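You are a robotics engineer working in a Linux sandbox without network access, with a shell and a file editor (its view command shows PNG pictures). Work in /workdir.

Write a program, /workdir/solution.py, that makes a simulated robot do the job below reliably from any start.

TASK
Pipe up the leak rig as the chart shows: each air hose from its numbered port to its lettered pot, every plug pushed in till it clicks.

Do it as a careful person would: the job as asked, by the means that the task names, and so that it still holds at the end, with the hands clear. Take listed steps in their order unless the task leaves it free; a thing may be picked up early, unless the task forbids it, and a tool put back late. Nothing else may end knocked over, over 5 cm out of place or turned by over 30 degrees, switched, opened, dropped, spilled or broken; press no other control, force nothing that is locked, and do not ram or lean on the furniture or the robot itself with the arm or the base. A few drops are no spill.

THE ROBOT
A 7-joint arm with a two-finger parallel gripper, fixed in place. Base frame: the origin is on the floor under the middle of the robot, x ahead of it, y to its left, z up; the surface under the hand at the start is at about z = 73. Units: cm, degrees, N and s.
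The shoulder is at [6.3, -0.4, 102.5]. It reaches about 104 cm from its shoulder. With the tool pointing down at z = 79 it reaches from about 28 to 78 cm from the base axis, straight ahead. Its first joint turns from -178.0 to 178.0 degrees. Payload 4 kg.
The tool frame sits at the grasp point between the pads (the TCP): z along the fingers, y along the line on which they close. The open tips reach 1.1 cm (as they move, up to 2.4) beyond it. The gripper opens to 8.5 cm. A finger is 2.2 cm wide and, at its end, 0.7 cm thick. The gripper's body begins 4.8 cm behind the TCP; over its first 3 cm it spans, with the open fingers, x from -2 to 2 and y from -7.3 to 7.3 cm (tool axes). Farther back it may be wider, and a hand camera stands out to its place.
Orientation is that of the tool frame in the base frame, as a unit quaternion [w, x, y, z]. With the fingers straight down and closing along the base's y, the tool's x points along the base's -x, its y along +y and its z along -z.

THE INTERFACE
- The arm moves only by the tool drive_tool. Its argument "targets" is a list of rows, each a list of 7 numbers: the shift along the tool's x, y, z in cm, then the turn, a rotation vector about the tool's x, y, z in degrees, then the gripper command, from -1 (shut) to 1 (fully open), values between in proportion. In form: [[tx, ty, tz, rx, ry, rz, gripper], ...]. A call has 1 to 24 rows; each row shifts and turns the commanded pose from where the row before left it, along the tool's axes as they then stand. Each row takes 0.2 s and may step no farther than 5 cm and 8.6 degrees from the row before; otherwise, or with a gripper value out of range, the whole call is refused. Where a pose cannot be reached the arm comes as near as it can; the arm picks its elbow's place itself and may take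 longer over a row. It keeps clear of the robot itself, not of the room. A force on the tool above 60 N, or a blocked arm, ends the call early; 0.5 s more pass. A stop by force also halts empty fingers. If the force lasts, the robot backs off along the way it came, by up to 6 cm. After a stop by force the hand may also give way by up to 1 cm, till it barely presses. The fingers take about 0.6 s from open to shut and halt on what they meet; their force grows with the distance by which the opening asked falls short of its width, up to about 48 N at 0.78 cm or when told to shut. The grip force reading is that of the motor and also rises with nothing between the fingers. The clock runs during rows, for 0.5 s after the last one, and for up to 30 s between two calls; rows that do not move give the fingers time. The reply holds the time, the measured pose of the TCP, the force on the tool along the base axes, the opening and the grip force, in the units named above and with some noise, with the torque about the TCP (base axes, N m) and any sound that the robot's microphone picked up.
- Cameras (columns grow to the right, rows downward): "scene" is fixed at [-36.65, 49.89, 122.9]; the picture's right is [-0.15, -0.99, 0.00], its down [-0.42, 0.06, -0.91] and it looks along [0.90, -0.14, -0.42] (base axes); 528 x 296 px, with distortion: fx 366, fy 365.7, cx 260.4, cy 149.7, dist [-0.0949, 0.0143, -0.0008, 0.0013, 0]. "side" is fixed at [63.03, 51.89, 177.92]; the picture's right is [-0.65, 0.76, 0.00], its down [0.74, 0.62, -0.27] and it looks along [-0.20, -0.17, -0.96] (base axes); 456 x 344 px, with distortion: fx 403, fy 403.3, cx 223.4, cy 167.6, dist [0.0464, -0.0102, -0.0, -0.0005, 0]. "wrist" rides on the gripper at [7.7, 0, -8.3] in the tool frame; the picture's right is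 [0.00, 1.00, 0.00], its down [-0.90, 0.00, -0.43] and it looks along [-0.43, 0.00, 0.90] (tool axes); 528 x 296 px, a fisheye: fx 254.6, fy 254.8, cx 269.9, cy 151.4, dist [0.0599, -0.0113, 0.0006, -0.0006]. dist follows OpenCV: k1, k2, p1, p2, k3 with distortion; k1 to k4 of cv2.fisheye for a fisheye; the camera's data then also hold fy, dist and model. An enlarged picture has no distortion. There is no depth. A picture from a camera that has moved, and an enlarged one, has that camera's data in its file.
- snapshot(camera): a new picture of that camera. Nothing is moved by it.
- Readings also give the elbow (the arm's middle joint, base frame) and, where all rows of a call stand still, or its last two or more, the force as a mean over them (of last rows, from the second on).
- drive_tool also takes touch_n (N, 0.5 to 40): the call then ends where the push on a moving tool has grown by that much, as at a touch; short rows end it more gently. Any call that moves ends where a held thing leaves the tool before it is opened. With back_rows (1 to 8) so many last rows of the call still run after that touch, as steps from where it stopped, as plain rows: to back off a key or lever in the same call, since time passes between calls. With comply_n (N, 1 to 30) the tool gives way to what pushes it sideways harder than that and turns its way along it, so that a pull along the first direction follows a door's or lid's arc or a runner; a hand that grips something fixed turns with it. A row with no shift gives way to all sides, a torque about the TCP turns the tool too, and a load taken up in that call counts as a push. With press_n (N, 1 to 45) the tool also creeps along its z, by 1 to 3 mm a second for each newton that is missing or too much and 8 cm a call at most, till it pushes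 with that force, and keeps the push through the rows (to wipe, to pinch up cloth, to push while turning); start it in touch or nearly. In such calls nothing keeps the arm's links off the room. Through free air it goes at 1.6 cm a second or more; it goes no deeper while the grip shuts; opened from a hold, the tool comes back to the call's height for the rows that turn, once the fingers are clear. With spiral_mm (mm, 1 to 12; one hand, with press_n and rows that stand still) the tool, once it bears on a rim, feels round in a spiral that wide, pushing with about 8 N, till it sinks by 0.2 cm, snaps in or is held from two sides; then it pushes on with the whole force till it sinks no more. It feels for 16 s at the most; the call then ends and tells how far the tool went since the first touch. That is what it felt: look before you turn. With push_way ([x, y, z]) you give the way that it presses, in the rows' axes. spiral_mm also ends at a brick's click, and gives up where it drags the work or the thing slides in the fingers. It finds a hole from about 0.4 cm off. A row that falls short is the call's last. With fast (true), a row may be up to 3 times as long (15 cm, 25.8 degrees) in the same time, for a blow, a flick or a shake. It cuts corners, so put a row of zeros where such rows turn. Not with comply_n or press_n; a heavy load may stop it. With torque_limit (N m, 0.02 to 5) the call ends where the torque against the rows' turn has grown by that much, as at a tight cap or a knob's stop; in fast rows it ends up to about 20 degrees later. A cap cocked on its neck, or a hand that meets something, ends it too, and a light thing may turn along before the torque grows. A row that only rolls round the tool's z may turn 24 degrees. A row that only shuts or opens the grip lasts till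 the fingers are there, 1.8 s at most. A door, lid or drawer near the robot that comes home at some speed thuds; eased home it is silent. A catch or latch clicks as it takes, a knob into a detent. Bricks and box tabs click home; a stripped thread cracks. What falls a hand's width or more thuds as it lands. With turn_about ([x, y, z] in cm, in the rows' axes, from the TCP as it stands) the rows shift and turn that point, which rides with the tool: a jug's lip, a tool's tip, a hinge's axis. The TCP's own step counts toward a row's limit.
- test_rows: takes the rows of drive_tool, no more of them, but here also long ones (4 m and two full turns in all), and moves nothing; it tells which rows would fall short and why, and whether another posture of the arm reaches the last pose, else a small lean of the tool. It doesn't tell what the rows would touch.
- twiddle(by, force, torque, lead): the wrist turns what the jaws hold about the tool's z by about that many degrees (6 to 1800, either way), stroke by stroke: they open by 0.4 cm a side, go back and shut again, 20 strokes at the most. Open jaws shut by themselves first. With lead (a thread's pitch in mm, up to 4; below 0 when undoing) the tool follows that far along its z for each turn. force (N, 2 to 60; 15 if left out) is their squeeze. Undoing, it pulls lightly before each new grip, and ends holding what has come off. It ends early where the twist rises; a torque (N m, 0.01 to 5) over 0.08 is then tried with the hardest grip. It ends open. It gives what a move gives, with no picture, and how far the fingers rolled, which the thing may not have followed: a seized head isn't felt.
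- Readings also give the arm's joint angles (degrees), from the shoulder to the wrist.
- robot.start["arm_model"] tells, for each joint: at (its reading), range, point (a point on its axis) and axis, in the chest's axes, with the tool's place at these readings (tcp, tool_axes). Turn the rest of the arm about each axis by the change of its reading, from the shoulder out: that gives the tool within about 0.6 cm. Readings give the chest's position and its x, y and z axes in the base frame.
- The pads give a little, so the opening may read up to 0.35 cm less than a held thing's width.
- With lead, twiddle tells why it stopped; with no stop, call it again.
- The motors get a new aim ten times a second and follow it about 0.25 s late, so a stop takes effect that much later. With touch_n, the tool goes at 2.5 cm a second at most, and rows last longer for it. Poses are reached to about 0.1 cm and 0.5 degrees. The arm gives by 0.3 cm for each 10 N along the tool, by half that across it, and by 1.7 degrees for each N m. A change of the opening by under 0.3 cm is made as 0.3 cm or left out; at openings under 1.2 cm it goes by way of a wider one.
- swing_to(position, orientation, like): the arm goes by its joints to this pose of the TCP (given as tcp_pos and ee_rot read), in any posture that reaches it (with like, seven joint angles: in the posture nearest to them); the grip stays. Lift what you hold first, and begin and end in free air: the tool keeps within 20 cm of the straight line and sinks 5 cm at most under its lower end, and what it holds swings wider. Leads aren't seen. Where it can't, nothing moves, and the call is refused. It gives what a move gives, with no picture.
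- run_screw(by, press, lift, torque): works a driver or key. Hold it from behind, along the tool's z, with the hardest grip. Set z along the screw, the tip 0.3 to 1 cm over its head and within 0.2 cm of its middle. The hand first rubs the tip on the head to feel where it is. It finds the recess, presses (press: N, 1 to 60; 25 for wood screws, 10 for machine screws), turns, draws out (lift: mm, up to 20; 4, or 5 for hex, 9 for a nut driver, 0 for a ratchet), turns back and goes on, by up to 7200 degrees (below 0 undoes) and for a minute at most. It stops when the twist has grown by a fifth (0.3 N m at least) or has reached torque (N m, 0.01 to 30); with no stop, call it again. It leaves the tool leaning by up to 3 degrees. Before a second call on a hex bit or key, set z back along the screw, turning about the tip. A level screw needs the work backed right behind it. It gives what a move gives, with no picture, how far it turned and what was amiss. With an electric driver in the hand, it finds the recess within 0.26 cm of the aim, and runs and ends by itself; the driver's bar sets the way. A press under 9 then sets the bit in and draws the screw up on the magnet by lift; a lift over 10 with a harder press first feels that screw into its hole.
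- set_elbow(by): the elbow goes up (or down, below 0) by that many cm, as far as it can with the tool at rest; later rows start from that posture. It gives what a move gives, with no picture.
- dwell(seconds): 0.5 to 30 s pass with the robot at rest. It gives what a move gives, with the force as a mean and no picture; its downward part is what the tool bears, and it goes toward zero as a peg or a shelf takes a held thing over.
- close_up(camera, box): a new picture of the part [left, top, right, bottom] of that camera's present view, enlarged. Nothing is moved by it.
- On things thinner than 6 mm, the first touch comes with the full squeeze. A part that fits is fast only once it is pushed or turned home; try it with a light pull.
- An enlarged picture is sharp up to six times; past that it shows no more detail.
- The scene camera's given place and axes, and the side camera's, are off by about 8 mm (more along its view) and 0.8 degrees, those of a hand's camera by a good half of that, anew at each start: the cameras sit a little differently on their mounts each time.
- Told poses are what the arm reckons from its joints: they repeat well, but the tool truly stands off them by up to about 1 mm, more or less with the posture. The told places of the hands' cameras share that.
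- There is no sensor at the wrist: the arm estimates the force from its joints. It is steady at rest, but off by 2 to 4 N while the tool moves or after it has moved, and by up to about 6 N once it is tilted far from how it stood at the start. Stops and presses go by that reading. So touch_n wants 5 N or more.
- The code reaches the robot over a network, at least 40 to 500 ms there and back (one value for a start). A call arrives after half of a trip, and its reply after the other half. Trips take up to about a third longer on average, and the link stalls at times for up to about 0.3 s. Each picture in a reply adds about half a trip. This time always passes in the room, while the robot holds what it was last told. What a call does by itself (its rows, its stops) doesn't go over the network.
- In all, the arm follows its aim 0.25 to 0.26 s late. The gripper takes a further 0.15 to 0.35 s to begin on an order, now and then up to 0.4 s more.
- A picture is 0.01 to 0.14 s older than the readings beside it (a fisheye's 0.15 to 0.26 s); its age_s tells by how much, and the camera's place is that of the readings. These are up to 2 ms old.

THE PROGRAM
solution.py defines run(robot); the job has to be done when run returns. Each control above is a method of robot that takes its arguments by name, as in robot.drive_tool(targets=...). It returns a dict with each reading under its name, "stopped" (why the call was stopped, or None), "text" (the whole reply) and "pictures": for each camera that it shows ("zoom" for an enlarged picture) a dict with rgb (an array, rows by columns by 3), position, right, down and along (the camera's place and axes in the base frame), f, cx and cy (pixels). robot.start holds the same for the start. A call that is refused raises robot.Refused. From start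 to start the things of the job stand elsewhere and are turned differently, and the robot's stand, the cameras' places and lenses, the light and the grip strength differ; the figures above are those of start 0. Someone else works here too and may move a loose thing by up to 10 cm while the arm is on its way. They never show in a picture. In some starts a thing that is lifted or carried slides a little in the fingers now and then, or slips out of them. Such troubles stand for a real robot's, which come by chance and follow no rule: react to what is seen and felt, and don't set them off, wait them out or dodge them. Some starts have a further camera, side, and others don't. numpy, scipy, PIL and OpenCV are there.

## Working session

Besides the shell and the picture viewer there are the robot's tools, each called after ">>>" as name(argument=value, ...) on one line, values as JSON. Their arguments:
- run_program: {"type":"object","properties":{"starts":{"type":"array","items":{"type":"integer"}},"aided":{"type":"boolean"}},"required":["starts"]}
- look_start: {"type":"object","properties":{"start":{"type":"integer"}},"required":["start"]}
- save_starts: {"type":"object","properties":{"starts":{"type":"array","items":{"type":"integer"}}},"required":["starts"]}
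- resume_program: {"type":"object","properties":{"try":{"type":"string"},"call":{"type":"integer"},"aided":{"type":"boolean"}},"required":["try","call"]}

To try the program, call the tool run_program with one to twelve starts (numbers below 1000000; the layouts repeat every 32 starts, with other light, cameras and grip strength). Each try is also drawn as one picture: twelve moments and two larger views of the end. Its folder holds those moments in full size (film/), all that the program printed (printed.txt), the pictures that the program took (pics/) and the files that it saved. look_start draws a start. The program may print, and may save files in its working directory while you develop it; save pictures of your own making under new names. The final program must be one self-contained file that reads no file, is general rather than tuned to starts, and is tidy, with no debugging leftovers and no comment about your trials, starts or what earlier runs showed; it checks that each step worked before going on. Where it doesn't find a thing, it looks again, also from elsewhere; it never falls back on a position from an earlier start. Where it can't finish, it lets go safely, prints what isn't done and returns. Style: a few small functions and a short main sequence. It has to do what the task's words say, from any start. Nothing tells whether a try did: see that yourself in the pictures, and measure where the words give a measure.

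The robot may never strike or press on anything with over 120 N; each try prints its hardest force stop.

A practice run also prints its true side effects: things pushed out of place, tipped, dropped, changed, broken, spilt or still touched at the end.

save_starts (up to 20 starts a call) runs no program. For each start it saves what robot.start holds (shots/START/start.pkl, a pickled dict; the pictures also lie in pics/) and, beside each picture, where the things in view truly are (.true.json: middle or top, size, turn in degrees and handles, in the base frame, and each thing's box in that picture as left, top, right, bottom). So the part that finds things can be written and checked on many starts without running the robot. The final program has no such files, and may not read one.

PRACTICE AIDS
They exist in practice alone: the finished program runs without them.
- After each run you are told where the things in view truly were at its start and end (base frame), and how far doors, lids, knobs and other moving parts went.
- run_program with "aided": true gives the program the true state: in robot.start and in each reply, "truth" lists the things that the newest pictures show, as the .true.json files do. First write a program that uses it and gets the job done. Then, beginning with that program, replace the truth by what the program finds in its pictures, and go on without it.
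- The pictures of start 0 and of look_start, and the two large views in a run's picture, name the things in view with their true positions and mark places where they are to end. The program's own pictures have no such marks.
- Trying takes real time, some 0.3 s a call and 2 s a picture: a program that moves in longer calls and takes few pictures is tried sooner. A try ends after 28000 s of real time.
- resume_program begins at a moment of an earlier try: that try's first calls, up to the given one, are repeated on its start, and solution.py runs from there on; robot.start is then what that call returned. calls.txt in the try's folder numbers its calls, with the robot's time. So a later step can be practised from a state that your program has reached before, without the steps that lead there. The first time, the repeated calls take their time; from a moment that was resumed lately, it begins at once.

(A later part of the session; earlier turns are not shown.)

```bash
cd /workdir && cat src/a_base.py src/b_arm.py
```

```text
"""Pipe up the leak rig as its chart shows, using the wrist camera.  Units: cm, degrees, N."""
from collections import namedtuple
from contextlib import suppress
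from functools import cached_property
from itertools import product

import cv2
import numpy as np
from scipy.linalg import block_diag
from scipy.optimize import least_squares
from scipy.sparse.csgraph import connected_components
from scipy.spatial import ConvexHull, cKDTree
from scipy.spatial.transform import Rotation

UP = np.array([0.0, 0.0, 1.0])
COLOURS = ("red", "yellow", "green", "blue", "black")

# The rig, in its own frame: origin on the table under port 3, x along the ports, y toward the pots.
SOCKETS = {name: np.array([6.0 * (i - 2), y, z])
           for names, y, z in (("12345", 0.0, 4.05), ("ABCDE", 13.0, 6.05)) for i, name in enumerate(names)}
# Its solid parts stand on the table: x, y, half length, half width, rounding, height.
RIG_PARTS = [(0, 6, 15.7, 10.9, 0, 0.8), (0, -1, 14, 2.8, 0, 4.05), (16.4, 27.5, 0, 20, 0.45, 1.05),
             *[(x, y, 0.25, 0.6, 0.45, top)
               for x, y, top in ((13.9, 2.2, 2.5), (14.7, 3.5, 2.15), (15.3, 5, 1.8), (15.9, 6.5, 1.4))],
             *[(x, y, 0, 0, 0.7, 1.4) for x in (-14.5, 14.5) for y in (-3.8, 15.8)],
             *[(*SOCKETS[pot][:2], 0, 0, 2.5, 6.05) for pot in "ABCDE"]]

# The chart's board, in its own frame: origin at the middle of its foot, x along it, y up its slope.
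CHART_LEAN, CHART_HALF, CHART_TOP, CHART_DEPTH = 30.0, 21.0, 30.6, 19.3
CHART_DOTS = {name: (-17.6 + 4.825 * i, y)
              for names, y in (("12345", 8.2), ("ABCDE", 20.6)) for i, name in enumerate(names)}

# A plug, along its axis from its middle toward its nose.
TIP, FRONT, BACK, TAIL = 2.3, 1.1, -1.6, -2.3
BARREL_RADIUS, NOSE_RADIUS, HOSE_RADIUS = 0.75, 0.33, 0.22
SEATED_HEIGHT = 4.4   # over its socket, with the stiff foot of its hose
TRAIL = 17.0   # how far a loose hose is drawn over the table to lay it out

CAMERA_AT, CAMERA_TILT = np.array([7.7, 0.0, -8.3]), 25.5
FULL_OPENING = 8.5
MAST = np.array([-7.5, 19.5])   # a part of the robot's own stand
FINGER_CORNERS = np.array([[-1.1, 0, 2.35], [1.1, 0, 2.35]])   # when shut on a plug

Plug = namedtuple("Plug", "colour centre axis quality")
Hold = namedtuple("Hold", "centre axis")   # a plug's pose in the tool frame
Grasp = namedtuple("Grasp", "plug hold opening out tool q cost")
Insertion = namedtuple("Insertion", "lean q cost")


class Trouble(Exception):
    """A step did not work."""


# ---------------------------------------------------------------- geometry

def norm(v):
    return np.linalg.norm(v, axis=-1)


def unit(v):
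    return v / np.maximum(norm(v), 1e-9)[..., None]


def across(v, axis):
    """The part of v at right angles to a unit axis."""
    return v - axis * np.sum(v * axis, axis=-1, keepdims=True)


def frame(z, x):
    """Axes (as columns) with the given z, and x as near to the given one as can be."""
    z = unit(z)
    z, x = np.broadcast_arrays(z, unit(across(x, z)))
    return np.stack([x, np.cross(z, x), z], axis=-1)


def heading(degrees):
    angle = np.radians(degrees)
    return np.stack([np.cos(angle), np.sin(angle), np.zeros_like(angle)], axis=-1)


def bearing(v):
    return np.degrees(np.arctan2(v[..., 1], v[..., 0]))


def turn(rotvec):
    """The rotation matrix of a rotation vector in degrees."""
    return Rotation.from_rotvec(rotvec, degrees=True).as_matrix()


def turn_between(start, goal):
    """The rotation vector, in degrees about the axes of start, that leads to goal."""
    return Rotation.from_matrix(start.T @ goal).as_rotvec(degrees=True)


def grid(*ranges):
    """All combinations of the given values, one to a row."""
    return np.stack(np.meshgrid(*ranges, indexing="ij"), axis=-1).reshape(-1, len(ranges)).astype(float)


def bend(path, errors):
    """Shift a path of postures smoothly, with its ends fixed, till their errors are small."""
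    start, each = path[1:-1], np.eye(len(path))[:, 1:-1]
    ties = np.kron(np.vstack([0.1 * np.diff(each, axis=0), 0.03 * each]), np.eye(7))

    def shifted(shift):
        return start + shift.reshape(start.shape)

    def slopes(shift):
        nudged = np.stack([errors(shifted(shift) + nudge) for nudge in 0.1 * np.eye(8, 7)], axis=-1)
        return np.vstack([block_diag(*(nudged[..., :7] - nudged[..., 7:]) / 0.1), ties])
    fit = least_squares(lambda shift: np.append(errors(shifted(shift)), ties @ shift), np.zeros(start.size), slopes,
                        x_scale=40, ftol=1e-3, max_nfev=50)
    return np.vstack([path[0], shifted(fit.x), path[-1]])


def hand_spheres(opening):
    """The hand as spheres (x, y, z, radius) in the tool frame."""
    y = opening / 2
    half = [*[(x, y + 0.33, z, 0.33) for x in (-0.78, 0, 0.78) for z in (2.02, 1.2, 0.4, -0.4, -1.1)],
            *[(x, y + 0.85, z, 0.5) for x in (-0.6, 0.6) for z in (1.3, 0.3, -0.7)],
            *[(x, y + out, -2.3, 1.0) for x in (-0.4, 0.4) for out in (1.0, 2.1)],
            (0, y / 2 + 1.3, -4.7, 1.7), (0, y / 2 + 3.4, -4.7, 1.7), (0, 1.6, -7.0, 2.0), (0, 4.7, -7.3, 2.0),
            (0, 2.3, -10, 2.3), (-4.2, 0.6, -9.7, 1.5), (-4.2, 0.6, -11.3, 1.5), (5.6, 2.6, -15.5, 2.4)]
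    middle = [(8.2, 0, -10, 2.0), (6, 0, -12.5, 1.6), (0, 0, -12.5, 3.9), (0, 0, -17, 4.4),
              (0, 0, -22, 4.6), (0, 0, -27, 5.0), (0, 0, -31, 5.5)]
    return np.vstack([half, np.array(half) * [1, -1, 1, 1], middle])


class Chain:
    """The arm's kinematics, for many postures at once."""

    SWIVELS = (-70, -50, -30, -15, 0, 15, 30, 50, 70)

    def __init__(self, start):
        model, chest = start["arm_model"], np.array(start["chest axes"]).T
        self.rest = np.array(model["at"])
        self.low, self.high = np.array(model["range"]).T
        self.points = np.array(model["point"]) @ chest.T + start["chest position"]
        self.axes = unit(np.array(model["axis"]) @ chest.T)
        self.tcp = chest @ model["tcp"] + start["chest position"]
        self.tool = chest @ np.array(model["tool_axes"]).T
        tcp, self.upright_tool, joints, axes = (value[0] for value in self.forward(np.zeros((1, 7))))
        self.shoulder = np.append(joints[0, :2], joints[1, 2])
        self.upper, self.fore, self.hand = np.diff([*joints[1::2, 2], tcp[2]])
        self.signs = np.sign(axes.sum(axis=1))

    def forward(self, q):
        """The TCP, the tool's axes, and each joint's point and axis."""
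        rotation, shift, joints, axes = np.tile(np.eye(3), (len(q), 1, 1)), 0.0, [], []
        for angle, point, axis in zip((q - self.rest).T, self.points, self.axes):
            joints.append(rotation @ point + shift)
            axes.append(rotation @ axis)
            rotation = rotation @ turn(np.outer(angle, axis))
            shift = joints[-1] - rotation @ point
        return rotation @ self.tcp + shift, rotation @ self.tool, np.stack(joints, 1), np.stack(axes, 1)

    def rough_postures(self, tcp, tool, swivel, flip):
        """The closed-form solution for an arm without sideways offsets."""
        reach = tcp - self.hand * tool[..., 2] - self.shoulder
        length, along = norm(reach), unit(reach)
        cosine = (self.upper ** 2 + length ** 2 - self.fore ** 2) / (2 * self.upper * length)
        cosine = np.clip(cosine, -0.999, 0.999)[:, None]
        out = np.einsum("nij,nj->ni", turn(along * swivel[:, None]), unit(across(UP, along)))
        upper = frame(along * cosine + out * np.sqrt(1 - cosine ** 2), -out)
        fore = np.einsum("nij,ni->nj", upper, reach) - self.upper * UP
        bend = np.degrees(np.arctan2(fore[:, 0], fore[:, 2]))
        wrist = (upper @ turn(np.outer(bend, [0, 1, 0]))).transpose(0, 2, 1) @ tool @ self.upright_tool.T

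        def angles(m, mirrored):
            sign = np.where(mirrored, -1.0, 1.0)
            return np.degrees([np.arctan2(sign * m[:, 1, 2], sign * m[:, 0, 2]),
                               sign * np.arccos(np.clip(m[:, 2, 2], -1, 1)),
                               np.arctan2(sign * m[:, 2, 1], -sign * m[:, 2, 0])]).T
        backward = np.sum(upper[:, :2, 2] * along[:, :2], axis=1) < 0
        return np.column_stack([angles(upper, backward), bend, angles(wrist, flip)]) * self.signs

    def refine(self, q, tcp, tool, pull=0.0, steps=4):
        """Newton steps that bring the tool to a pose, and the error that is left.

        With a pull, the joints stay near to where they began and the tool's direction gives way."""
        start, scale = q, 5 if pull else 30
        for _ in range(steps):
            at, axes_at, joints, axes = self.forward(q)
            rotation = Rotation.from_matrix(tool @ axes_at.transpose(0, 2, 1)).as_rotvec()
            error = np.hstack([(tcp - at) / scale, rotation])
            jacobian = np.concatenate([np.cross(axes, at[:, None] - joints) / scale, axes], axis=2)
            gram = jacobian @ jacobian.transpose(0, 2, 1) + (pull + 1e-3) * np.eye(7)
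            step = np.linalg.solve(gram, jacobian @ error[..., None] - pull * np.radians(q - start)[..., None])
            q = np.clip(q + np.degrees(step[..., 0]).clip(-12, 12), self.low + 3, self.high - 3)
        return q, norm(tcp - at) + 30 * norm(rotation)

    def stretch(self, tcp, tool):
        """How far the wrist is from the shoulder, as a share of the arm's length."""
        return norm(tcp - self.hand * tool[..., 2] - self.shoulder) / (self.upper + self.fore)

    def within_reach(self, tcp, tool):
        """The place nearest to this one for which the arm need not be quite straight."""
        reach = tcp - self.hand * tool[..., 2] - self.shoulder
        return tcp - reach * max(0, 1 - 0.975 / self.stretch(tcp, tool))

    def near_mast(self, q):
        """How far the upper arm, the forearm and the hand are within the room that the robot keeps round its mast."""
        tcp, _, joints, _ = self.forward(q)
        ends = np.concatenate([joints[:, 1::2], tcp[:, None]], axis=1)[..., :2]
        return np.clip([10, 14, 14] - norm(np.linspace(ends[:, :-1], ends[:, 1:], 9) - MAST).min(axis=0), 0, None)

    def postures(self, tcp, tool):
        """Postures that reach the poses: the pose's index, the joint angles and how awkward they are."""
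        index, swivel, flip = grid(range(len(tcp)), self.SWIVELS, (0, 1)).T
        index = index.astype(int)
        tcp, tool = tcp[index], tool[index]
        q = self.rough_postures(tcp, tool, swivel, flip > 0)
        q, error = self.refine(q, tcp, tool)
        room = np.minimum(q - self.low, self.high - q)
        room[:, 3] = np.minimum(q[:, 3] - 12, room[:, 3])
        awkward = (np.sum(np.clip(1 - room / 25, 0, 1) ** 2, axis=1) * 3 + (swivel / 70) ** 2
                   + np.clip(1 - np.abs(q[:, 5]) / 25, 0, 1) + np.clip(np.abs(q[:, 4]) / 60 - 1.5, 0, 2)
                   + 0.6 * self.near_mast(q).max(axis=1))
        good = (error < 0.1) & (room.min(axis=1) > 4)
        return index[good], q[good], awkward[good]


# ---------------------------------------------------------------- what stands on the table

class Bench:
    """What is known of the rig, the chart and the hoses."""

    def __init__(self, table):
        self.origin, self.axes = UP * table, np.eye(3)
        self.found = False
        self.chart = None       # origin and axes of the board
        self.seated = {}        # socket name -> colour
        self.unclicked = {}     # colour -> the socket in which a plug of it was left short of its click
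        self.hoses = {}         # colour -> points seen on that hose
        self.last_seen = {}     # colour -> where a loose plug of it was
        self.tried = []         # where plugs were reached for since the last click
        self.handled = set()    # the colours of the hoses that have been lifted
        self.edges = np.array([[0, 0, -np.inf]])   # half planes round the part of the table that is known

    def world(self, points):
        return np.asarray(points, float) @ self.axes.T + self.origin

    def local(self, points):
        return (points - self.origin) @ self.axes

    def socket(self, name):
        return self.world(SOCKETS[name])

    def inland(self, points):
        """How far the points are within the part of the table that is known."""
        return -(points[..., :2] @ self.edges[:, :2].T + self.edges[:, 2]).max(axis=-1)

    def distance(self, points, table=True):
        """How far the points are from the table, the rig, the seated plugs and the chart."""
        x, y, z = np.moveaxis(self.local(points).astype(np.float32), -1, 0)
        nearest = z if table else np.inf
        plugs = [(*SOCKETS[name][:2], 0, 0, BARREL_RADIUS, SOCKETS[name][2] + SEATED_HEIGHT) for name in self.seated]
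        for px, py, half_x, half_y, rounding, top in (RIG_PARTS if self.found else []) + plugs:
            out_x, out_y = np.abs(x - px) - half_x, np.abs(y - py) - half_y
            side = np.hypot(out_x.clip(0), out_y.clip(0)) + np.maximum(out_x, out_y).clip(None, 0) - rounding
            gap = np.hypot(side.clip(0), (z - top).clip(0)) + np.maximum(side, z - top).clip(None, 0)
            nearest = np.minimum(nearest, gap)
        top = CHART_TOP * np.cos(np.radians(CHART_LEAN))
        if self.chart is None:
            return np.minimum(nearest, z - top)
        offset, axes = points - self.chart[0], self.chart[1]
        behind = offset @ np.cross(UP, axes[:, 0])
        faces = [offset @ axes[:, 2], np.abs(offset @ axes[:, 0]) - CHART_HALF, z - top, behind - CHART_DEPTH]
        return np.minimum(nearest, np.max(faces, axis=0) - 0.7)

    def brushing(self, centres, radii, soft):
        """How deep the spheres reach into the soft points, summed over the last axis."""
        if not len(soft):
            return np.zeros(centres.shape[:-2])
        gap = cKDTree(soft).query(centres, distance_upper_bound=radii.max() + 1)[0]
        return np.clip(radii - gap, 0, 1.5).sum(axis=-1)

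    def soft(self, without=None):
        return np.vstack([np.empty((0, 3)), *[points for colour, points in self.hoses.items() if colour != without]])


def placed(spheres, tcp, tool):
    """The centres of tool-frame spheres at each of the poses."""
    return spheres[:, :3] @ np.swapaxes(tool, -1, -2) + tcp[..., None, :]


# ---------------------------------------------------------------- moving

class Arm:
    """Moves the robot, and keeps the pose and the opening last asked of it."""

    def __init__(self, robot, bench):
        self.robot, self.bench, self.chain = robot, bench, Chain(robot.start)
        self.opening = min(robot.start["grip_width"], FULL_OPENING)
        self.camera_error = np.zeros(6)
        self.heard, self.trail, self.gripped = "", [], FULL_OPENING
        self.take(robot.start)
        self.aim = self.tcp, self.tool

    def take(self, reply):
        self.reply = reply
        self.tcp, self.q = np.array(reply["tcp_pos"]), np.array(reply["joint angles"])
        self.tool = Rotation.from_quat(np.roll(reply["ee_rot"], -1)).as_matrix()
        self.force = np.array(reply.get("mean force", reply["force"]))
        self.width = reply["grip_width"]
        self.heard += str(reply.get("heard", ""))

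    def holding(self):
        return abs(self.width - self.gripped) < 0.6 * self.gripped

    def line(self, tcp, tool=None, opening=None, still=0, **options):
        """Go straight to a pose; tell whether nothing stopped the move."""
        start, start_tool = self.aim
        tool = start_tool if tool is None else tool
        self.opening = self.opening if opening is None else opening
        rotation, grip = turn_between(start_tool, tool), self.opening / FULL_OPENING * 2 - 1
        count = int(max(norm(tcp - start) / 1.5, norm(rotation) / 6)) + 1
        rows = [[*(tcp - start) @ start_tool @ turn(rotation * i / count) / count, *rotation / count, grip]
                for i in range(count)] + [[0, 0, 0, 0, 0, 0, grip]] * still
        for first in range(0, len(rows), 24):
            self.take(self.robot.drive_tool(targets=np.array(rows[first:first + 24], float).tolist(), **options))
            if self.reply["stopped"] or "out of reach" in self.reply["text"]:
                self.aim = self.tcp, self.tool
                return False
        self.aim = tcp, tool
        return True

    def grip(self, opening):
        self.line(self.aim[0], opening=opening, still=2)

    def swing(self, q, splits=2):
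        """Go straight through joint space, in hops short enough for the robot to keep to that way."""
        count = int(np.abs(q - self.q).max() / 60) + 1
        hops = np.linspace(self.q, q, count + 1)[1:]
        if self.room(hops).min() < -0.3:
            raise Trouble("the arm would touch something on its way")
        for hop, tcp, tool in zip(hops, *self.chain.forward(hops)[:2]):
            orientation = np.roll(Rotation.from_matrix(tool).as_quat(), 1)
            try:
                self.take(self.robot.swing_to(position=tcp.tolist(), orientation=orientation.tolist(),
                                              like=hop.tolist()))
            except self.robot.Refused as refusal:
                if splits:
                    self.swing((self.q + hop) / 2, splits - 1)
                    self.swing(hop, splits - 1)
                elif not self.line(tcp, tool) or norm(self.tcp - tcp) > 2:
                    raise Trouble(f"the arm can't go there: {refusal}") from refusal
            self.aim = (self.tcp, self.tool) if self.reply["stopped"] else (tcp, tool)
            if self.reply["stopped"]:
                raise Trouble(f"a swing was stopped: {self.reply['stopped']}")

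    def spheres(self, q):
        """The hand and the forearm as spheres: their centres in each posture, and their radii."""
        tcp, tool, joints, _ = self.chain.forward(q)
        hand = hand_spheres(max(self.opening, self.width))
        part = np.linspace(0, 0.8, 5)[:, None]
        forearm = joints[:, None, 3] * (1 - part) + joints[:, None, 5] * part
        return np.concatenate([placed(hand, tcp, tool), forearm], axis=1), np.append(hand[:, 3], [6.0] * len(part))

    def room(self, q, part=slice(None)):
        """How far the hand and the forearm, or a part of their spheres, are from solid things."""
        centres, radii = self.spheres(q)
        return (self.bench.distance(centres[:, part]) - radii[part]).min(axis=1)

    def hazard(self, q, margin):
        """A cost for coming within the margin of solid things, and lesser ones for hoses and the mast."""
        centres, radii = self.spheres(q)
        lack = np.clip(margin - (self.bench.distance(centres) - radii).min(axis=1), 0, None)
        brushed = self.bench.brushing(centres, radii + margin, self.bench.soft())
        return 20 * lack + 0.3 * brushed + self.chain.near_mast(q).max(axis=1)

    def effort(self, q, start=None):
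        return norm((q - (self.q if start is None else start)) * [1.5, 1.5, 1, 1, 0.8, 0.8, 0.6]) / 100

    def travel(self, q):
        """Go to a posture through free air, by a detour if the straight way is not clear."""
        def cost(vias):
            path = np.concatenate([np.linspace(self.q, vias, 14)[1:], np.linspace(vias, q, 14)[1:-1]])
            return self.hazard(path.reshape(-1, 7), 2.0).reshape(len(path), -1)
        vias = (self.q + q)[None] / 2
        allowed = self.hazard(np.array([self.q, q]), 2.0).max() + 0.2
        if cost(vias).max() > allowed:
            scatter = np.random.default_rng(0).normal(size=(200, 7)) * np.linspace(8, 40, 200)[:, None]
            vias = np.clip(vias + scatter, self.chain.low + 10, self.chain.high - 10)
            hazards = cost(vias)
            best = np.argmin(hazards.sum(axis=0) + self.effort(vias) + self.effort(vias, q))
            if hazards[:, best].max() > allowed + 20:
                raise Trouble("no clear way for the arm")
            self.swing(vias[best])
        self.swing(q)

    def best_posture(self, tcp, tool, costs=0.0, margin=2.0):
        """Of several poses, the index of the easiest one to go to, its posture and its cost; or None."""
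        tcp, tool = np.reshape(tcp, (-1, 3)), np.reshape(tool, (-1, 3, 3))
        index, q, awkward = self.chain.postures(tcp, tool)
        if not len(q):
            return None
        hazard = self.hazard(q, margin) if margin else 100.0 * (self.room(q, slice(-8, None)) < 1)
        total = np.broadcast_to(costs, len(tcp))[index] + awkward + self.effort(q) + hazard
        total[hazard > 20] = np.inf
        best = np.argmin(total)
        return (index[best], q[best], total[best]) if np.isfinite(total[best]) else None

    def carrying_path(self, hold, places, shares, goal):
        """Postures that take the held plug through the places while they turn, by those shares, into the goal."""
        knots, steps = np.arange(len(places) + 1), np.linspace(0, len(places), 4 * len(places) + 1)
        corners = np.vstack([self.tcp + self.tool @ hold.centre, places])
        way = np.array([np.interp(steps, knots, line) for line in corners.T]).T[1:-1]
        blend = self.q + np.outer(np.interp(steps, knots, [0, *shares]), goal - self.q)
        upright = self.chain.forward(blend[1:-1])[1].transpose(0, 2, 1)

        def errors(q):
            (tcp, tool, _, _), (centres, radii) = self.chain.forward(q), self.spheres(q)
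            return np.hstack([tcp + tool @ hold.centre - way, 5 * Rotation.from_matrix(tool @ upright).as_rotvec(),
                              0.7 * (q - q.clip(self.chain.low + 9, self.chain.high - 9)), self.chain.near_mast(q),
                              2 * norm(np.clip(1.5 + radii - self.bench.distance(centres), 0, None))[:, None]])
        path = bend(blend, errors)
        note("  carry", "miss", norm(errors(path[1:-1])[:, :3]).max().round(1), "room", self.room(path[1:-1]).min().round(1), "mast", self.chain.near_mast(path).max().round(1), "jump", np.abs(np.diff(path, axis=0)).max().round())
        if self.room(path[1:-1]).min() < 0.3 or norm(errors(path[1:-1])[:, :3]).max() > 5:
            raise Trouble("no clear way to carry the plug")
        return path

    def carry(self, *way):
        """Follow the carrying path, minding the grip and the pull of the hose."""
        path, at_rest = self.carrying_path(*way), self.force
        for i in range(1, len(path)):
            if i % 2 == 0 or np.abs(path[i + 1] - self.q).max() > 35:
                self.trail.append(self.q)
                self.swing(path[i])
                if not self.holding():
                    raise Trouble("the plug slipped out of the fingers")
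                if norm(self.force - at_rest) > 16:
                    raise Trouble("the hose caught on something")

    def picture(self, box):
        self.take(self.robot.dwell(seconds=0.7))
        zoom = self.robot.close_up(camera="wrist", box=[float(edge) for edge in box])["pictures"]["zoom"]
        return View(zoom, self.tcp, self.tool, self.width).corrected(self.camera_error)

    def picture_at(self, point, field):
        """A picture of the field (a radius) round a point near the fingers."""
        lens = self.robot.start["pictures"]["wrist"]
        local = ((point - self.tcp) @ self.tool - CAMERA_AT) @ turn([0, -CAMERA_TILT, 0])
        middle = [lens["cx"], lens["cy"]] + lens["f"] * np.arctan2([local[1], -local[0]], local[2])
        half = lens["f"] * np.arctan2(field, norm(local))
        middle = np.clip(middle, half, np.array(lens["rgb"].shape[1::-1]) - half - 1)
        return self.picture([*(middle - half), *(middle + half)])

    def look(self, target, direction, distance, field, roll=None):
        """A picture of the field (a radius) round the target, from about that direction; or None."""
        swerves = np.vstack([np.zeros(3), heading(np.arange(0, 360, 60)) * 0.2])
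        choice = grid(np.arange(0, 360, 30), range(len(swerves)), (0, 7, 14))
        along = unit(unit(direction) + swerves[choice[:, 1].astype(int)])
        tool = frame(along, heading(choice[:, 0])) @ turn([0, CAMERA_TILT, 0])
        tcp = target - along * (distance + choice[:, 2:]) - tool @ CAMERA_AT
        costs = 2.0 * (choice[:, 1] > 0) + choice[:, 2] / 4
        if roll is not None:
            costs = costs + 4 * (1 - heading(choice[:, 0]) @ heading(roll))
        for _ in range(3):
            best = self.best_posture(tcp, tool, costs, margin=3.0)
            if best is None:
                break
            try:
                self.travel(best[1])
            except Trouble:
                costs[np.abs(choice[:, 0] - choice[best[0], 0]) < 45] = np.inf
                continue
            lens = self.robot.start["pictures"]["wrist"]
            half = min(135, lens["f"] * np.arctan2(field, distance + choice[best[0], 2]))
            return self.picture([lens["cx"] - half, lens["cy"] - half, lens["cx"] + half, lens["cy"] + half])
        return None
```

```bash
cd /workdir && cat src/d_plan.py
```

```text
# ---------------------------------------------------------------- planning

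def hold_at(slant, depth=0.6, proud=True):
    """A plug at a slant to the fingers, its axis that deep inside their corner.

    It is held by its middle, or with the barrel's front proud of the fingers so that it can be pushed home."""
    sine, cosine = np.sin(np.radians(slant)), np.cos(np.radians(slant))
    axis, back = np.array([sine, 0, cosine]), np.array([cosine, 0, -sine])
    along = (FINGER_CORNERS @ axis).max() + 0.4 - FRONT if proud else 1.4 * cosine - (FRONT + BACK) / 2
    return Hold(axis * along + back * ((FINGER_CORNERS @ back).min() + depth + 0.1), axis)


def pivoted(hold, angle, about=0.0):
    """The hold with the plug turned between the pads, about a point of its axis."""
    axis = turn([0, angle, 0]) @ hold.axis
    return Hold(hold.centre + about * (hold.axis - axis), axis)


def tip_of(hold):
    return hold.centre + TIP * hold.axis


def lead(hold):
    """How far the plug's tip is ahead of the fingers."""
    return ((tip_of(hold) - FINGER_CORNERS) @ hold.axis).min()


def tool_holding(hold, axis, side):
    """The tool's axes when the held plug points along the axis and the hand leans to that side of it."""
    return frame(axis, side) @ frame(hold.axis, -UP).T


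def way_up(tool):
    """As near to straight up as the fingers can go without brushing what is between them."""
    return unit(across(UP, tool[..., 1]))


def hand_room(bench, tcp, tool, opening):
    """For hand poses: the room from solid things, and a cost for coming near them with the hand's body."""
    spheres = hand_spheres(opening)
    gaps = bench.distance(placed(spheres, tcp, tool)) - spheres[:, 3]
    return gaps.min(axis=-1), 2 * np.clip(1.2 - gaps[..., spheres[:, 2] < -3].min(axis=-1), 0, None)


def hand_brushing(bench, tcp, tool, opening, soft):
    spheres = hand_spheres(opening)
    return bench.brushing(placed(spheres, tcp, tool), spheres[:, 3] + 0.3, soft)


def best_insertion(arm, bench, hold, socket, far_end, whim):
    """The side to which the hand leans over a socket and the posture a little above it; or None."""
    leans, hose_way = heading(np.arange(0, 360, 10)), unit((far_end - bench.socket(socket)) * [1, 1, 0])
    tool = tool_holding(hold, -UP, leans)
    tcp = bench.socket(socket) + UP * max(FRONT, TIP - lead(hold)) - tool @ hold.centre
    room, tight = hand_room(bench, tcp + 0.3 * UP, tool, 2.6)
    brushed = hand_brushing(bench, tcp + np.outer([0, 2, 5], UP)[:, None], tool, 2.6, bench.soft()).mean(axis=0)
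    costs = tight + 1.2 * brushed + 2 * np.clip(leans @ hose_way + 0.3, 0, None) ** 2 + 0.5 * leans @ whim
    best = arm.best_posture(tcp + 4 * UP, tool, np.where(room > 0, costs, np.inf), margin=None)
    return Insertion(leans[best[0]], *best[1:]) if best and lead(hold) > 0.8 else None


def inserting_holds(arm, bench, socket, far_end, whim):
    """The slanted holds with which a plug can be put into the socket, and their costs."""
    insertions = {slant: best_insertion(arm, bench, hold_at(slant), socket, far_end, whim)
                  for slant in (20, 28, 35, 42, 50, 58, 66)}
    costs = {slant: insertion.cost for slant, insertion in insertions.items() if insertion}
    return [(hold_at(slant, depth), cost - min(costs.values()) + abs(slant - 38) / 15 + 1 - depth)
            for slant, cost in costs.items() for depth in (0.6, 1.0)]


def level_hold(slant, depth, side, shift=0.0):
    """A hold by the barrel's middle, or that far behind it, with the camera on one side or the other."""
    centre, axis = np.array(hold_at(slant, depth, proud=False)) * [side, side, 1]
    return Hold(centre + shift * axis, axis)


def moving_holds():
    """The holds with which a plug can be carried, and their costs."""
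    return [(level_hold(slant, depth, side, shift), abs(slant - 90) / 40 + 1 - depth + 2 * abs(shift))
            for slant, depth, side, shift in product(range(60, 136, 15), (0.3, 0.6), (1, -1), (0, 0.8, -0.8))]


def pinching_holds(depths):
    """The holds with which a hose can be taken by a bare stretch, and their costs."""
    return [(level_hold(slant, depth, side), abs(slant - 90) / 40 - depth)
            for slant, depth, side in product((70, 90, 110), depths, (1, -1))]


def grasps_of(bench, plug, hold, opening):
    """The ways to come to a plug for this hold: directions out, tool axes, TCPs and costs."""
    rolls = np.array([0, 7, -7, 14, -14, *range(22, 345, 15)])
    sides = turn(np.outer(rolls, plug.axis)) @ unit(across(UP + 0.01 * bench.axes[:, 0], plug.axis))
    tool = tool_holding(hold, plug.axis, sides)
    tcp = plug.centre - tool @ hold.centre
    good = (tool[:, 2, 2] < -0.3) & (np.abs(tool[:, 2, 1]) < 0.75) & (hand_room(bench, tcp, tool, opening)[0] > 0.04)
    good[good] = hand_room(bench, tcp[good], tool[good], 2 * BARREL_RADIUS)[0] > -0.05
    outs = np.vstack([way_up(tool[good]), sides[good], -tool[good, :, 2]])
    tool, tcp = np.tile(tool[good], (3, 1, 1)), np.tile(tcp[good], (3, 1))
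    path = tcp + np.array([0, 0.7, 2, 4, 6])[:, None, None] * outs
    room, tight = hand_room(bench, path, tool, opening)
    own, others = bench.hoses.get(plug.colour, np.empty((0, 3))), bench.soft(without=plug.colour)
    offsets = own - plug.centre
    own = own[(norm(across(offsets, plug.axis)) > 1.25) | (np.abs(offsets @ plug.axis + 0.5) > 3.2)]
    brushed = sum(weight * hand_brushing(bench, path, tool, opening, soft) for weight, soft in ((5, own), (2, others)))
    pads = placed(grid((-0.8, 0, 0.8), (-1, 1), (2.0, 1.2, 0.4, -0.4, -1.1)), tcp, tool)
    pinched = bench.brushing(pads, np.full(30, 0.5), np.vstack([own, others]))
    costs = brushed.mean(axis=0) + tight[0] + 2 * (pinched + np.abs(tool[:, 2, 1])) + 1 - outs[:, 2]
    return zip(*(values[room.min(axis=0) > 0.04] for values in (outs, tool, tcp, costs)))


def best_grasp(arm, bench, plugs, holds, whim):
    """The best way to take one of the plugs with one of the holds, or None."""
    options = []
    for plug, (hold, hold_cost), opening in product(plugs, holds, (3.4, 2.6, 2.0)):
        failures = sum(norm(plug.centre - place) < 2 for place in bench.tried)
        extra = hold_cost + (3.4 - opening) ** 2 / 2 + 2 * (1 - plug.quality) + 3 * failures
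        options += [(plug, hold, opening, out, tool, tcp, cost + extra + tool[:, 2] @ whim)
                    for out, tool, tcp, cost in grasps_of(bench, plug, hold, opening)
                    if arm.chain.stretch(np.array([tcp, tcp + 3 * out]), tool).max() < 0.985]
    options = sorted(options, key=lambda option: option[-1])[:400]
    best = options and arm.best_posture(*(np.array([option[i] for option in options]) for i in (5, 4, 6)), margin=None)
    return Grasp(*options[best[0]][:5], *best[1:]) if best else None


def best_pinch(arm, bench, colour, ends, whim):
    """The best way to take the hose itself, near one of these ends if the other one is plugged in; or None."""
    lying, raised, farthest = [], [], 8.5 if colour in bench.seated.values() else np.inf
    for middle, axis in bare_stretches(bench, colour):
        on_table = middle[2] < bench.origin[2] + 0.8
        if on_table:
            middle, axis = np.append(middle[:2], bench.origin[2] + HOSE_RADIUS), unit(axis * [1, 1, 0])
        to_end = min((end - middle for end in ends), key=norm)
        if 3.5 < norm(to_end) < farthest:
            stretch = Plug(colour, middle, axis * np.copysign(1, axis @ to_end), 2 - norm(to_end) / 4)
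            (lying if on_table else raised).append(stretch)
    grasps = [best_grasp(arm, bench, stretches, pinching_holds(depths), whim)
              for stretches, depths in ((lying, [0.06]), (raised, [0.5, 0.9]))]
    return min(filter(None, grasps), key=lambda grasp: grasp.cost, default=None)


def crowding(bench, points, colour):
    """A cost for laying a hose along these points: near other hoses, solid things or the table's edge."""
    soft = bench.soft(without=colour)
    hoses = cKDTree(soft).query(points)[0] if len(soft) else np.inf
    return (np.clip(5 - hoses, 0, None) + np.clip(6 - bench.distance(points, table=False), 0, None)
            + 2 * np.clip(2 - bench.inland(points), 0, None)).mean(axis=-1)


def awkward_to_take(arm, bench, spots, axes, hold=hold_at(42)):
    """A cost for holding plugs that lie at these spots."""
    tool = tool_holding(hold, axes, UP)
    tcp = spots - tool @ hold.centre
    room = hand_room(bench, tcp + 0.3 * UP, tool, 3.4)[0]
    return 36 * np.clip(np.abs(arm.chain.stretch(tcp, tool) - 0.65) - 0.16, 0, None) + 6 * (room < 0.2)


def trailing_ways(arm, bench, colour, socket, whim):
    """The ways in which a hose in this socket could lie out on the table, best first, with their costs."""
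    axes, anchor = heading(np.arange(0, 360, 7.5)), bench.socket(socket)
    corridor = far_end_of(bench, socket, axes[:, None], np.array([17, 20, 22, 24, 27])[:, None])
    overhead = anchor + axes[:, None] * np.array([4, 7, 10, 13])[:, None] + np.outer([6, 6, 4, 1], UP)
    costs = (crowding(bench, corridor, colour) + awkward_to_take(arm, bench, far_end_of(bench, socket, axes), axes)
             + 0.3 * bench.brushing(overhead, np.full(4, 3.0), bench.soft(without=colour)) + axes @ whim)
    return axes[np.argsort(costs)], np.sort(costs)


def far_end_of(bench, socket, way, reach=22):
    """Where the far plug lies when a hose runs from the socket that way."""
    return np.append(bench.socket(socket)[:2], bench.origin[2] + BARREL_RADIUS) + reach * way


def straying(bench, spots, axes):
    """A cost for the far plug of a hose drawn out to these spots: it could catch on the rig or swing off the table."""
    trail = spots - axes * np.linspace(0, TRAIL, 5)[:, None, None]
    sides = trail[2] + np.cross(UP, axes) * np.array([9, -9])[:, None, None]
    return (2 * np.clip(4 - bench.distance(trail, table=False).min(axis=0), 0, None)
            + 2 * np.clip(5 - bench.inland(trail[-1]), 0, None) - 0.6 * bench.inland(sides).min(axis=0).clip(None, 0))


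def staging_spots(arm, bench, colour, hold, whim):
    """Places and directions for laying a loose hose out within easy reach, best first, with their costs."""
    choice = grid(np.arange(-45, 46, 3), np.arange(-6, 25, 3), np.arange(0, 360, 20))
    spots, axes = bench.world(np.insert(choice[:, :2], 2, BARREL_RADIUS, axis=1)), heading(choice[:, 2])
    free = (bench.inland(spots) > 0) & (bench.distance(spots, table=False) > 4)
    spots, axes = spots[free], axes[free]
    corridor = spots[:, None] + axes[:, None] * np.array([2, 0, 0, -2, -5, -9, -13, -TRAIL])[:, None]
    costs = (crowding(bench, corridor, colour) + awkward_to_take(arm, bench, spots, axes) + straying(bench, spots, axes)
             + norm(spots - arm.tcp) / 60 + 0.3 * axes @ whim)
    order = np.argsort(costs + np.clip(awkward_to_take(arm, bench, spots, axes, hold) - 3, 0, None))[:60]
    return spots[order], axes[order], costs[order]


def hose_order(routes):
    """Hoses that keep to the middle come first; each starts at its outer end, so that the other trails clear."""
    def outward(name):
        return abs(SOCKETS[name][0]), name.isalpha()
    ends = {colour: sorted(pair, key=outward, reverse=True) for colour, pair in routes.items()}
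    return sorted(ends.items(), key=lambda item: (outward(item[1][0])[0], outward(routes[item[0]][1])[0]))
```

```bash
cd /workdir && cat src/e_act.py
```

```text
# ---------------------------------------------------------------- handling

def look_at_plug(arm, plug):
    """A plug near the fingers as the camera shows it now; only a plain sight may change its tilt."""
    view = arm.picture_at(plug.centre, 4.0)

    def fit(shift, angle, nod):
        start = plug._replace(centre=plug.centre + shift * plug.axis, axis=turn(angle * arm.tool[:, 1]) @ plug.axis)
        return fit_plug([view], start, 1.0, (0.3, 0.12, 0.06), nod)
    seen = fit(0, 0, 0.7)
    if seen.quality < 0.95:
        seen = fit(0, 0, 3.0)
    if seen.quality < 0.7:
        other = max((fit(*start, 1.0) for start in ((1.2, 0), (-1.2, 0), (0, 25), (0, -25))), key=lambda p: p.quality)
        seen = other if other.quality > seen.quality + 0.25 else seen
    note("  look", (seen.centre - plug.centre) @ arm.tool, (seen.axis - plug.axis) @ arm.tool, seen.quality.round(2), true_offset(seen))
    return seen


def close_in(arm, bench, grasp, plug, by_way_of):
    """Bring the open fingers round the plug, from that far out."""
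    tool = tool_holding(grasp.hold, plug.axis, -grasp.tool[:, 2])
    tcp = plug.centre - tool @ grasp.hold.centre
    tcp = tcp + UP * np.clip(0.02 - hand_room(bench, tcp, tool, grasp.opening)[0], 0, 0.3)
    if by_way_of:
        arm.line(tcp + by_way_of * grasp.out, tool, grasp.opening, still=2, touch_n=12)
    arm.line(tcp, tool, touch_n=9)
    note("  short", (arm.tcp - tcp) @ tool, arm.force)
    if norm(arm.tcp - tcp) > 0.6:
        raise Trouble("the fingers met something before they were round the plug")


def come_near(arm, bench, grasp):
    """Bring the half-open hand to 4 cm from the grasp."""
    bench.tried.append(grasp.plug.centre)
    tcp = grasp.plug.centre - grasp.tool @ grasp.hold.centre
    places = tcp + 4 * grasp.out + np.outer([7, 0], unit(grasp.out + UP))
    far, near = arm.chain.refine(np.tile(grasp.q, (2, 1)), places, grasp.tool, pull=0.02, steps=12)[0]
    arm.grip(3.6)
    arm.travel(far)
    arm.swing(near)


def shut_on(arm, radius):
    arm.grip(0)
    if abs(arm.width - 2 * radius) > 0.28:
        raise Trouble(f"the fingers closed to {arm.width} cm instead of {2 * radius}")
    arm.gripped = arm.width


def lift(arm, bench, colour):
    if not arm.line(arm.chain.within_reach(arm.tcp + 4 * way_up(arm.tool), arm.tool), arm.tool, touch_n=30):
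        raise Trouble("the hose could not be lifted")
    bench.hoses.pop(colour, None)
    bench.unclicked.pop(colour, None)
    bench.handled.add(colour)
    arm.trail = [arm.q]


def pick(arm, bench, grasp):
    """Take the plug, following it by eye as the hand comes near, and lift it a little."""
    come_near(arm, bench, grasp)
    plug = look_at_plug(arm, grasp.plug)
    if plug.quality < 0.25 or norm(plug.centre - grasp.plug.centre) > 1.2:
        raise Trouble("the plug is no longer where it was seen")
    close_in(arm, bench, grasp, plug, 2.5)
    for _ in range(2):
        seen = look_at_plug(arm, plug)
        if seen.quality < 0.4 or norm((seen.centre - plug.centre) @ arm.tool * [1, 0.4, 1]) < 0.3:
            break
        plug = seen
        close_in(arm, bench, grasp, plug, 0)
    shut_on(arm, BARREL_RADIUS)
    hold = hold_of(arm, plug)
    lift(arm, bench, plug.colour)
    return look_at_hold(arm, plug.colour, hold)


def pinch(arm, bench, grasp):
    """Take a bare stretch of a hose and lift it a little."""
    come_near(arm, bench, grasp)
    close_in(arm, bench, grasp, grasp.plug, 2.5)
    shut_on(arm, HOSE_RADIUS)
    lift(arm, bench, grasp.plug.colour)
    return grasp.hold


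def hold_of(arm, plug):
    """A gripped plug's pose in the tool frame; the pads keep it midway between them."""
    return Hold((plug.centre - arm.tcp) @ arm.tool * [1, 0, 1], unit(plug.axis @ arm.tool * [1, 0, 1]))


def look_at_hold(arm, colour, hold):
    """The plug's pose in the fingers now; the less plainly it shows, the more the last one counts."""
    seen = look_at_plug(arm, Plug(colour, arm.tcp + arm.tool @ hold.centre, arm.tool @ hold.axis, 0))
    if not arm.holding():
        raise Trouble("the plug slipped out of the fingers")
    centre, axis = hold + ramp(seen.quality, 0.1, 0.7) * (np.array(hold_of(arm, seen)) - hold)
    return Hold(centre, unit(axis))


def hang_and_trail(arm, bench, hold, landing, target, goal):
    """Lift a loose hose clear, lower it till its far plug lies at the landing, and draw it out to the target."""
    start = arm.tcp + arm.tool @ hold.centre
    beneath = np.linspace(start, landing, 12) * [1, 1, 0] + (bench.origin[2] + 3) * UP
    level = bench.origin[2] + (41 if bench.distance(beneath[2:], table=False).min() < 1.5 else 29)
    inward = 5 * unit((bench.origin - start) * [1, 1, 0])
    places = [start + 9 * UP, [*(start + inward)[:2], level], [*(start + landing)[:2] / 2, level],
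              [*landing[:2], level], landing + 19 * UP, 0.9 * landing + 0.1 * target + 10 * UP,
              0.4 * landing + 0.6 * target + 6 * UP, target]
    arm.carry(hold, np.array(places), (0, 0.25, 0.65, 1, 1, 1, 1, 1), goal)


def arch_over(arm, hold, anchor, target, goal, slack=1.0):
    """Take a hose that is fast at the anchor over to the target, lower the less slack there is."""
    start = arm.tcp + arm.tool @ hold.centre
    places = [anchor + (end - anchor) * [share, share, 0] + rise * slack * UP
              for end, share, rise in ((start, 0.8, 7), (start, 0.45, 16), (target, 0.45, 18), (target, 0.9, 11))]
    arm.carry(hold, np.array([*places, target]), (0.1, 0.45, 0.85, 1, 1), goal)


def let_go(arm, opening=3.0):
    """Take the load off, open the fingers, and draw the hand back and up."""
    arm.trail = []
    arm.line(arm.tcp, arm.tool)
    arm.grip(max(opening, arm.opening))
    for back, up in ((3, 1.5), (2, 8)):
        if not arm.line(arm.chain.within_reach(arm.tcp - back * arm.tool[:, 2] + up * UP, arm.tool), touch_n=12):
            arm.line(arm.chain.within_reach(arm.tcp - 6 * arm.tool[:, 2], arm.tool), touch_n=12)


def put_back(arm):
    """After a step that failed: take a plug that is still held back the way it came, set it down and let go."""
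    if arm.trail and arm.holding():
        arm.line(arm.tcp + 2 * UP, arm.tool, touch_n=20)
        with suppress(Trouble):
            for posture in reversed(arm.trail):
                arm.swing(posture)
        arm.line(arm.tcp - UP * max(0, arm.room(arm.q[None])[0]), touch_n=8)
    let_go(arm)


def lay_down(arm, bench, colour, hold, anchor, whim, reach=22):
    """Lay what is held on the table, where the plug can be taken at a slant."""
    if anchor:
        ways, costs = (np.repeat(values[:12], 9, axis=0) for values in trailing_ways(arm, bench, colour, anchor, whim))
        spots, axes = far_end_of(bench, anchor, ways, reach), heading(bearing(ways) + np.tile(range(-60, 61, 15), 12))
        costs = costs + np.sum(4 * (ways - axes) * ways, axis=1) - axes @ whim
    else:
        spots, axes, costs = staging_spots(arm, bench, colour, hold, whim)
    tool = tool_holding(hold, axes, UP)
    tcp = spots - tool @ hold.centre
    room = hand_room(bench, tcp + 1.5 * UP, tool, 2.6)[0]
    best = arm.best_posture(tcp + 4 * UP, tool, np.where(room > 0, 3 * costs, np.inf), margin=None)
    if best is None:
        raise Trouble("there is no place to lay the plug down")
    i, goal, _ = best
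    note("  lay at", bench.local(spots[i]), axes[i] @ bench.axes, costs[i], goal)
    if anchor:
        arch_over(arm, hold, bench.socket(anchor), spots[i] + 4 * UP, goal, slack=reach / 22)
    else:
        hang_and_trail(arm, bench, hold, spots[i] - TRAIL * axes[i], spots[i] + 4 * UP, goal)
    arm.line(tcp[i] + UP * max(0, 1.6 - room[i]), tool[i], touch_n=8)
    bench.last_seen[colour] = spots[i]
    let_go(arm, 2.6)


def push(arm, hold, mouth, lean, at_rest, limit):
    """Push straight down, giving way sideways, up to that force or a lesser one after a click; return the depth."""
    tool = tool_holding(hold, -UP, lean)
    for _ in range(25):
        force, depth = arm.force - at_rest, (mouth - arm.tcp - arm.tool @ tip_of(hold))[2]
        note("   ", depth.round(2), force.round(1), arm.heard, arm.width)
        if force[2] > (min(limit, 32) if "snap" in arm.heard else limit) or depth > 1.8:
            break
        step = 0.04 * force * [1, 1, 0] - UP * (0.2 if force[2] < 12 else 0.3)
        if not arm.line(arm.aim[0] + step, arm.aim[1] @ turn(turn_between(arm.tool, tool)), still=2):
            break
    return depth


def feel_for_hole(arm, bench, hold, mouth, lean):
    """Try the nose on the socket, allowing for the plug to have turned; return its hold and the force at rest."""
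    tries = product((0, 0.22, -0.22), (0, 6, -6, 12, -12))
    for aside, angle in sorted(tries, key=lambda offsets: np.hypot(40 * offsets[0], offsets[1])):
        guess = pivoted(hold, angle)
        tool = tool_holding(guess, -UP, lean)
        touching = mouth - tool @ tip_of(guess) + aside * tool[:, 1]
        if hand_room(bench, touching - 0.5 * UP, tool, 1.5)[0] < 0 or not arm.holding():
            continue
        arm.line(touching + 0.6 * UP, tool, touch_n=15)
        arm.line(arm.aim[0] - 0.45 * UP, still=3)
        at_rest = arm.force
        touch, depth = (push(arm, guess, mouth, lean, at_rest, limit) for limit in (2.5, 12))
        if touch > 0.72 and "snap" not in arm.heard:
            raise Trouble("the plug has shifted in the fingers")
        if depth > min(touch + 0.09, 0.55):
            return guess, at_rest
        arm.line(arm.tcp + 0.6 * UP, tool)
    raise Trouble("the plug did not find the hole")


def rock(arm, bench, hold, mouth, lean, at_rest):
    """If the nose jams in the hole, tilt the hand about it till it goes on; return the hold that this shows."""
    for angle in (0, 5, -5, 10, -10, 0):
        guess = pivoted(hold, angle, about=TIP)
        tool = tool_holding(guess, -UP, lean)
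        if hand_room(bench, mouth - tool @ tip_of(guess) - 0.5 * UP, tool, 1.5)[0] > 0:
            note("   rock", angle)
            arm.line(arm.aim[0] + (arm.aim[1] - tool) @ tip_of(guess), tool, still=2)
            if push(arm, guess, mouth, lean, at_rest, 18) > 0.58:
                break
    return guess


def push_on_shoulder(arm, hold, mouth, lean):
    """Push a plug that stands in its socket home from behind, with the fingertips shut on its tail."""
    axis = max(hold.axis, hold_at(50).axis, key=lambda axis: axis[2])
    behind = Hold(np.array([0.9, 0, 2.2]) - BACK * axis, axis)
    tool = tool_holding(behind, -UP, lean)
    arm.trail = []
    arm.line(arm.tcp, arm.tool)
    arm.grip(2.6)
    arm.line(mouth + (FRONT + 1.1) * UP - tool @ behind.centre, tool, touch_n=12)
    arm.grip(1.0)
    arm.line(arm.aim[0] - 0.2 * UP, still=3)
    at_rest = arm.force
    if push(arm, behind, mouth, lean, at_rest, 3) < 1:
        arm.grip(0)
        push(arm, behind, mouth, lean, at_rest, 46)


def click_home(arm, bench, colour, hold, socket, lean):
    """Finish off a plug that stands in its socket between the fingers, and let go of it."""
    if "snap" not in arm.heard:
        push_on_shoulder(arm, hold, bench.socket(socket), lean)
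    let_go(arm)
    if "snap" not in arm.heard:
        raise Trouble("the plug did not click")
    del bench.unclicked[colour]
    bench.seated[socket], bench.tried = colour, []


def seat(arm, bench, colour, hold, socket, lean):
    """Feel the held plug's nose into the socket and push it in till it clicks."""
    hold, mouth, arm.heard = look_at_hold(arm, colour, hold), bench.socket(socket), ""
    if lead(hold) < 0.7:
        raise Trouble("the plug has slid too far back in the fingers")
    hold, at_rest = feel_for_hole(arm, bench, hold, mouth, lean)
    bench.unclicked[colour] = socket
    hold = rock(arm, bench, hold, mouth, lean, at_rest)
    if push(arm, hold, mouth, lean, at_rest, 43) < 0.55 and "snap" not in arm.heard:
        raise Trouble("the plug jammed in the socket's mouth")
    click_home(arm, bench, colour, hold, socket, lean)


def press_again(arm, bench, grasp, socket):
    """Come from the side of this grasp to a plug that was left short of its click, and push it home."""
    arm.heard = ""
    come_near(arm, bench, grasp)
    close_in(arm, bench, grasp, grasp.plug, 2.5)
    click_home(arm, bench, grasp.plug.colour, grasp.hold, socket, -grasp.tool[:, 2])


def shift_hose(arm, bench, colour, plugs, anchor, whim, rival):
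    """Lay the hose out better, by a plug or by the hose itself, unless the rival grasp will do; tell whether it was."""
    to_beat = rival.cost if rival else np.inf
    fetch = best_grasp(arm, bench, plugs, moving_holds(), whim) if to_beat > 11 else None
    to_beat = min(to_beat, fetch.cost + 9 if fetch else np.inf)
    ends = [plug.centre for plug in plugs] or [bench.last_seen[colour]]
    drag = best_pinch(arm, bench, colour, ends, whim) if to_beat > 15 else None
    note("  fetch", show(fetch), "drag", show(drag))
    if drag and drag.cost + 13 < to_beat:
        lay_down(arm, bench, colour, pinch(arm, bench, drag), anchor, whim, reach=16)
    elif fetch and fetch.cost + 9 <= to_beat:
        lay_down(arm, bench, colour, pick(arm, bench, fetch), anchor, whim)
    elif rival:
        return False
    else:
        raise Trouble(f"the {colour} plug can't be reached")
    return True


def plug_in(arm, bench, colour, socket, anchor, go):
    """One go at putting a loose plug of this hose into the socket; it may only bring the plug within reach.

    The more goes have failed, the more a changing whim sways the choices."""
    whim = heading(137.0 * go) * np.clip(go - 1, 0, 3)
    plugs = find_plugs(arm, bench, colour, anchor, go)
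    if not plugs and go < 2:
        raise Trouble("no loose plug shows")
    way = trailing_ways(arm, bench, colour, socket, whim)[0][0]
    far_end = bench.socket(anchor) if anchor else far_end_of(bench, socket, way)
    grasp = best_grasp(arm, bench, plugs, inserting_holds(arm, bench, socket, far_end, whim), whim)
    note(colour, socket, [(bench.local(p.centre), p.axis @ bench.axes, p.quality.round(2)) for p in plugs], show(grasp))
    if grasp and bench.unclicked.get(colour) == socket and go % 4 < 3:
        return press_again(arm, bench, grasp, socket)
    if shift_hose(arm, bench, colour, plugs, anchor, whim, grasp):
        return None
    hold = pick(arm, bench, grasp)
    insertion = best_insertion(arm, bench, hold, socket, far_end, whim)
    if not insertion:
        return lay_down(arm, bench, colour, hold, anchor, whim)
    note("  lean", insertion.lean @ bench.axes, "far end", bench.local(far_end), insertion.q.round(), insertion.cost.round(1))
    target = bench.socket(socket) + UP * (FRONT + 4)
    if anchor:
        arch_over(arm, hold, far_end, target, insertion.q)
    else:
        hang_and_trail(arm, bench, hold, far_end, target, insertion.q)
        bench.last_seen[colour] = far_end
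    return seat(arm, bench, colour, hold, socket, insertion.lean)


def connect(arm, bench, colour, sockets, goes):
    """Plug in both ends of a hose, with that many goes at each, and look the rig over."""
    for socket, other in (sockets, sockets[::-1]):
        for go in goes:
            if socket in bench.seated:
                break
            try:
                plug_in(arm, bench, colour, socket, other if other in bench.seated else None, go)
            except (Trouble, arm.robot.Refused) as trouble:
                print(f"{colour} hose, socket {socket}: {trouble}")
                put_back(arm)
            if colour not in bench.last_seen:
                return
    inspect_rig(arm, bench)


def look_round(arm, bench):
    """Find the rig, the chart and the hoses, and return the chart's routes."""
    for _ in range(3):
        try:
            find_rig(arm, bench)
            find_chart(arm, bench)
            measure_rig(arm, bench)
            routes = read_chart(arm, bench)
            survey(arm, bench)
            return routes
        except Trouble as trouble:
            print(f"looking round: {trouble}")
    raise Trouble("the rig and its chart could not be made out")


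def run(robot):
    bench = Bench(table=73.0)
    arm = Arm(robot, bench)
    try:
        hoses = hose_order(look_round(arm, bench))
        for goes, (colour, sockets) in product((range(8), range(8, 12), range(12, 15)), hoses):
            if not all(socket in bench.seated for socket in sockets):
                connect(arm, bench, colour, sockets, goes)
    except (Trouble, robot.Refused) as trouble:
        print(f"stopped: {trouble}")
        put_back(arm)
    missing = [socket for socket in SOCKETS if socket not in bench.seated]
    print(f"not done: no plug is home in {', '.join(missing)}" if missing else "all ten plugs are home")
```

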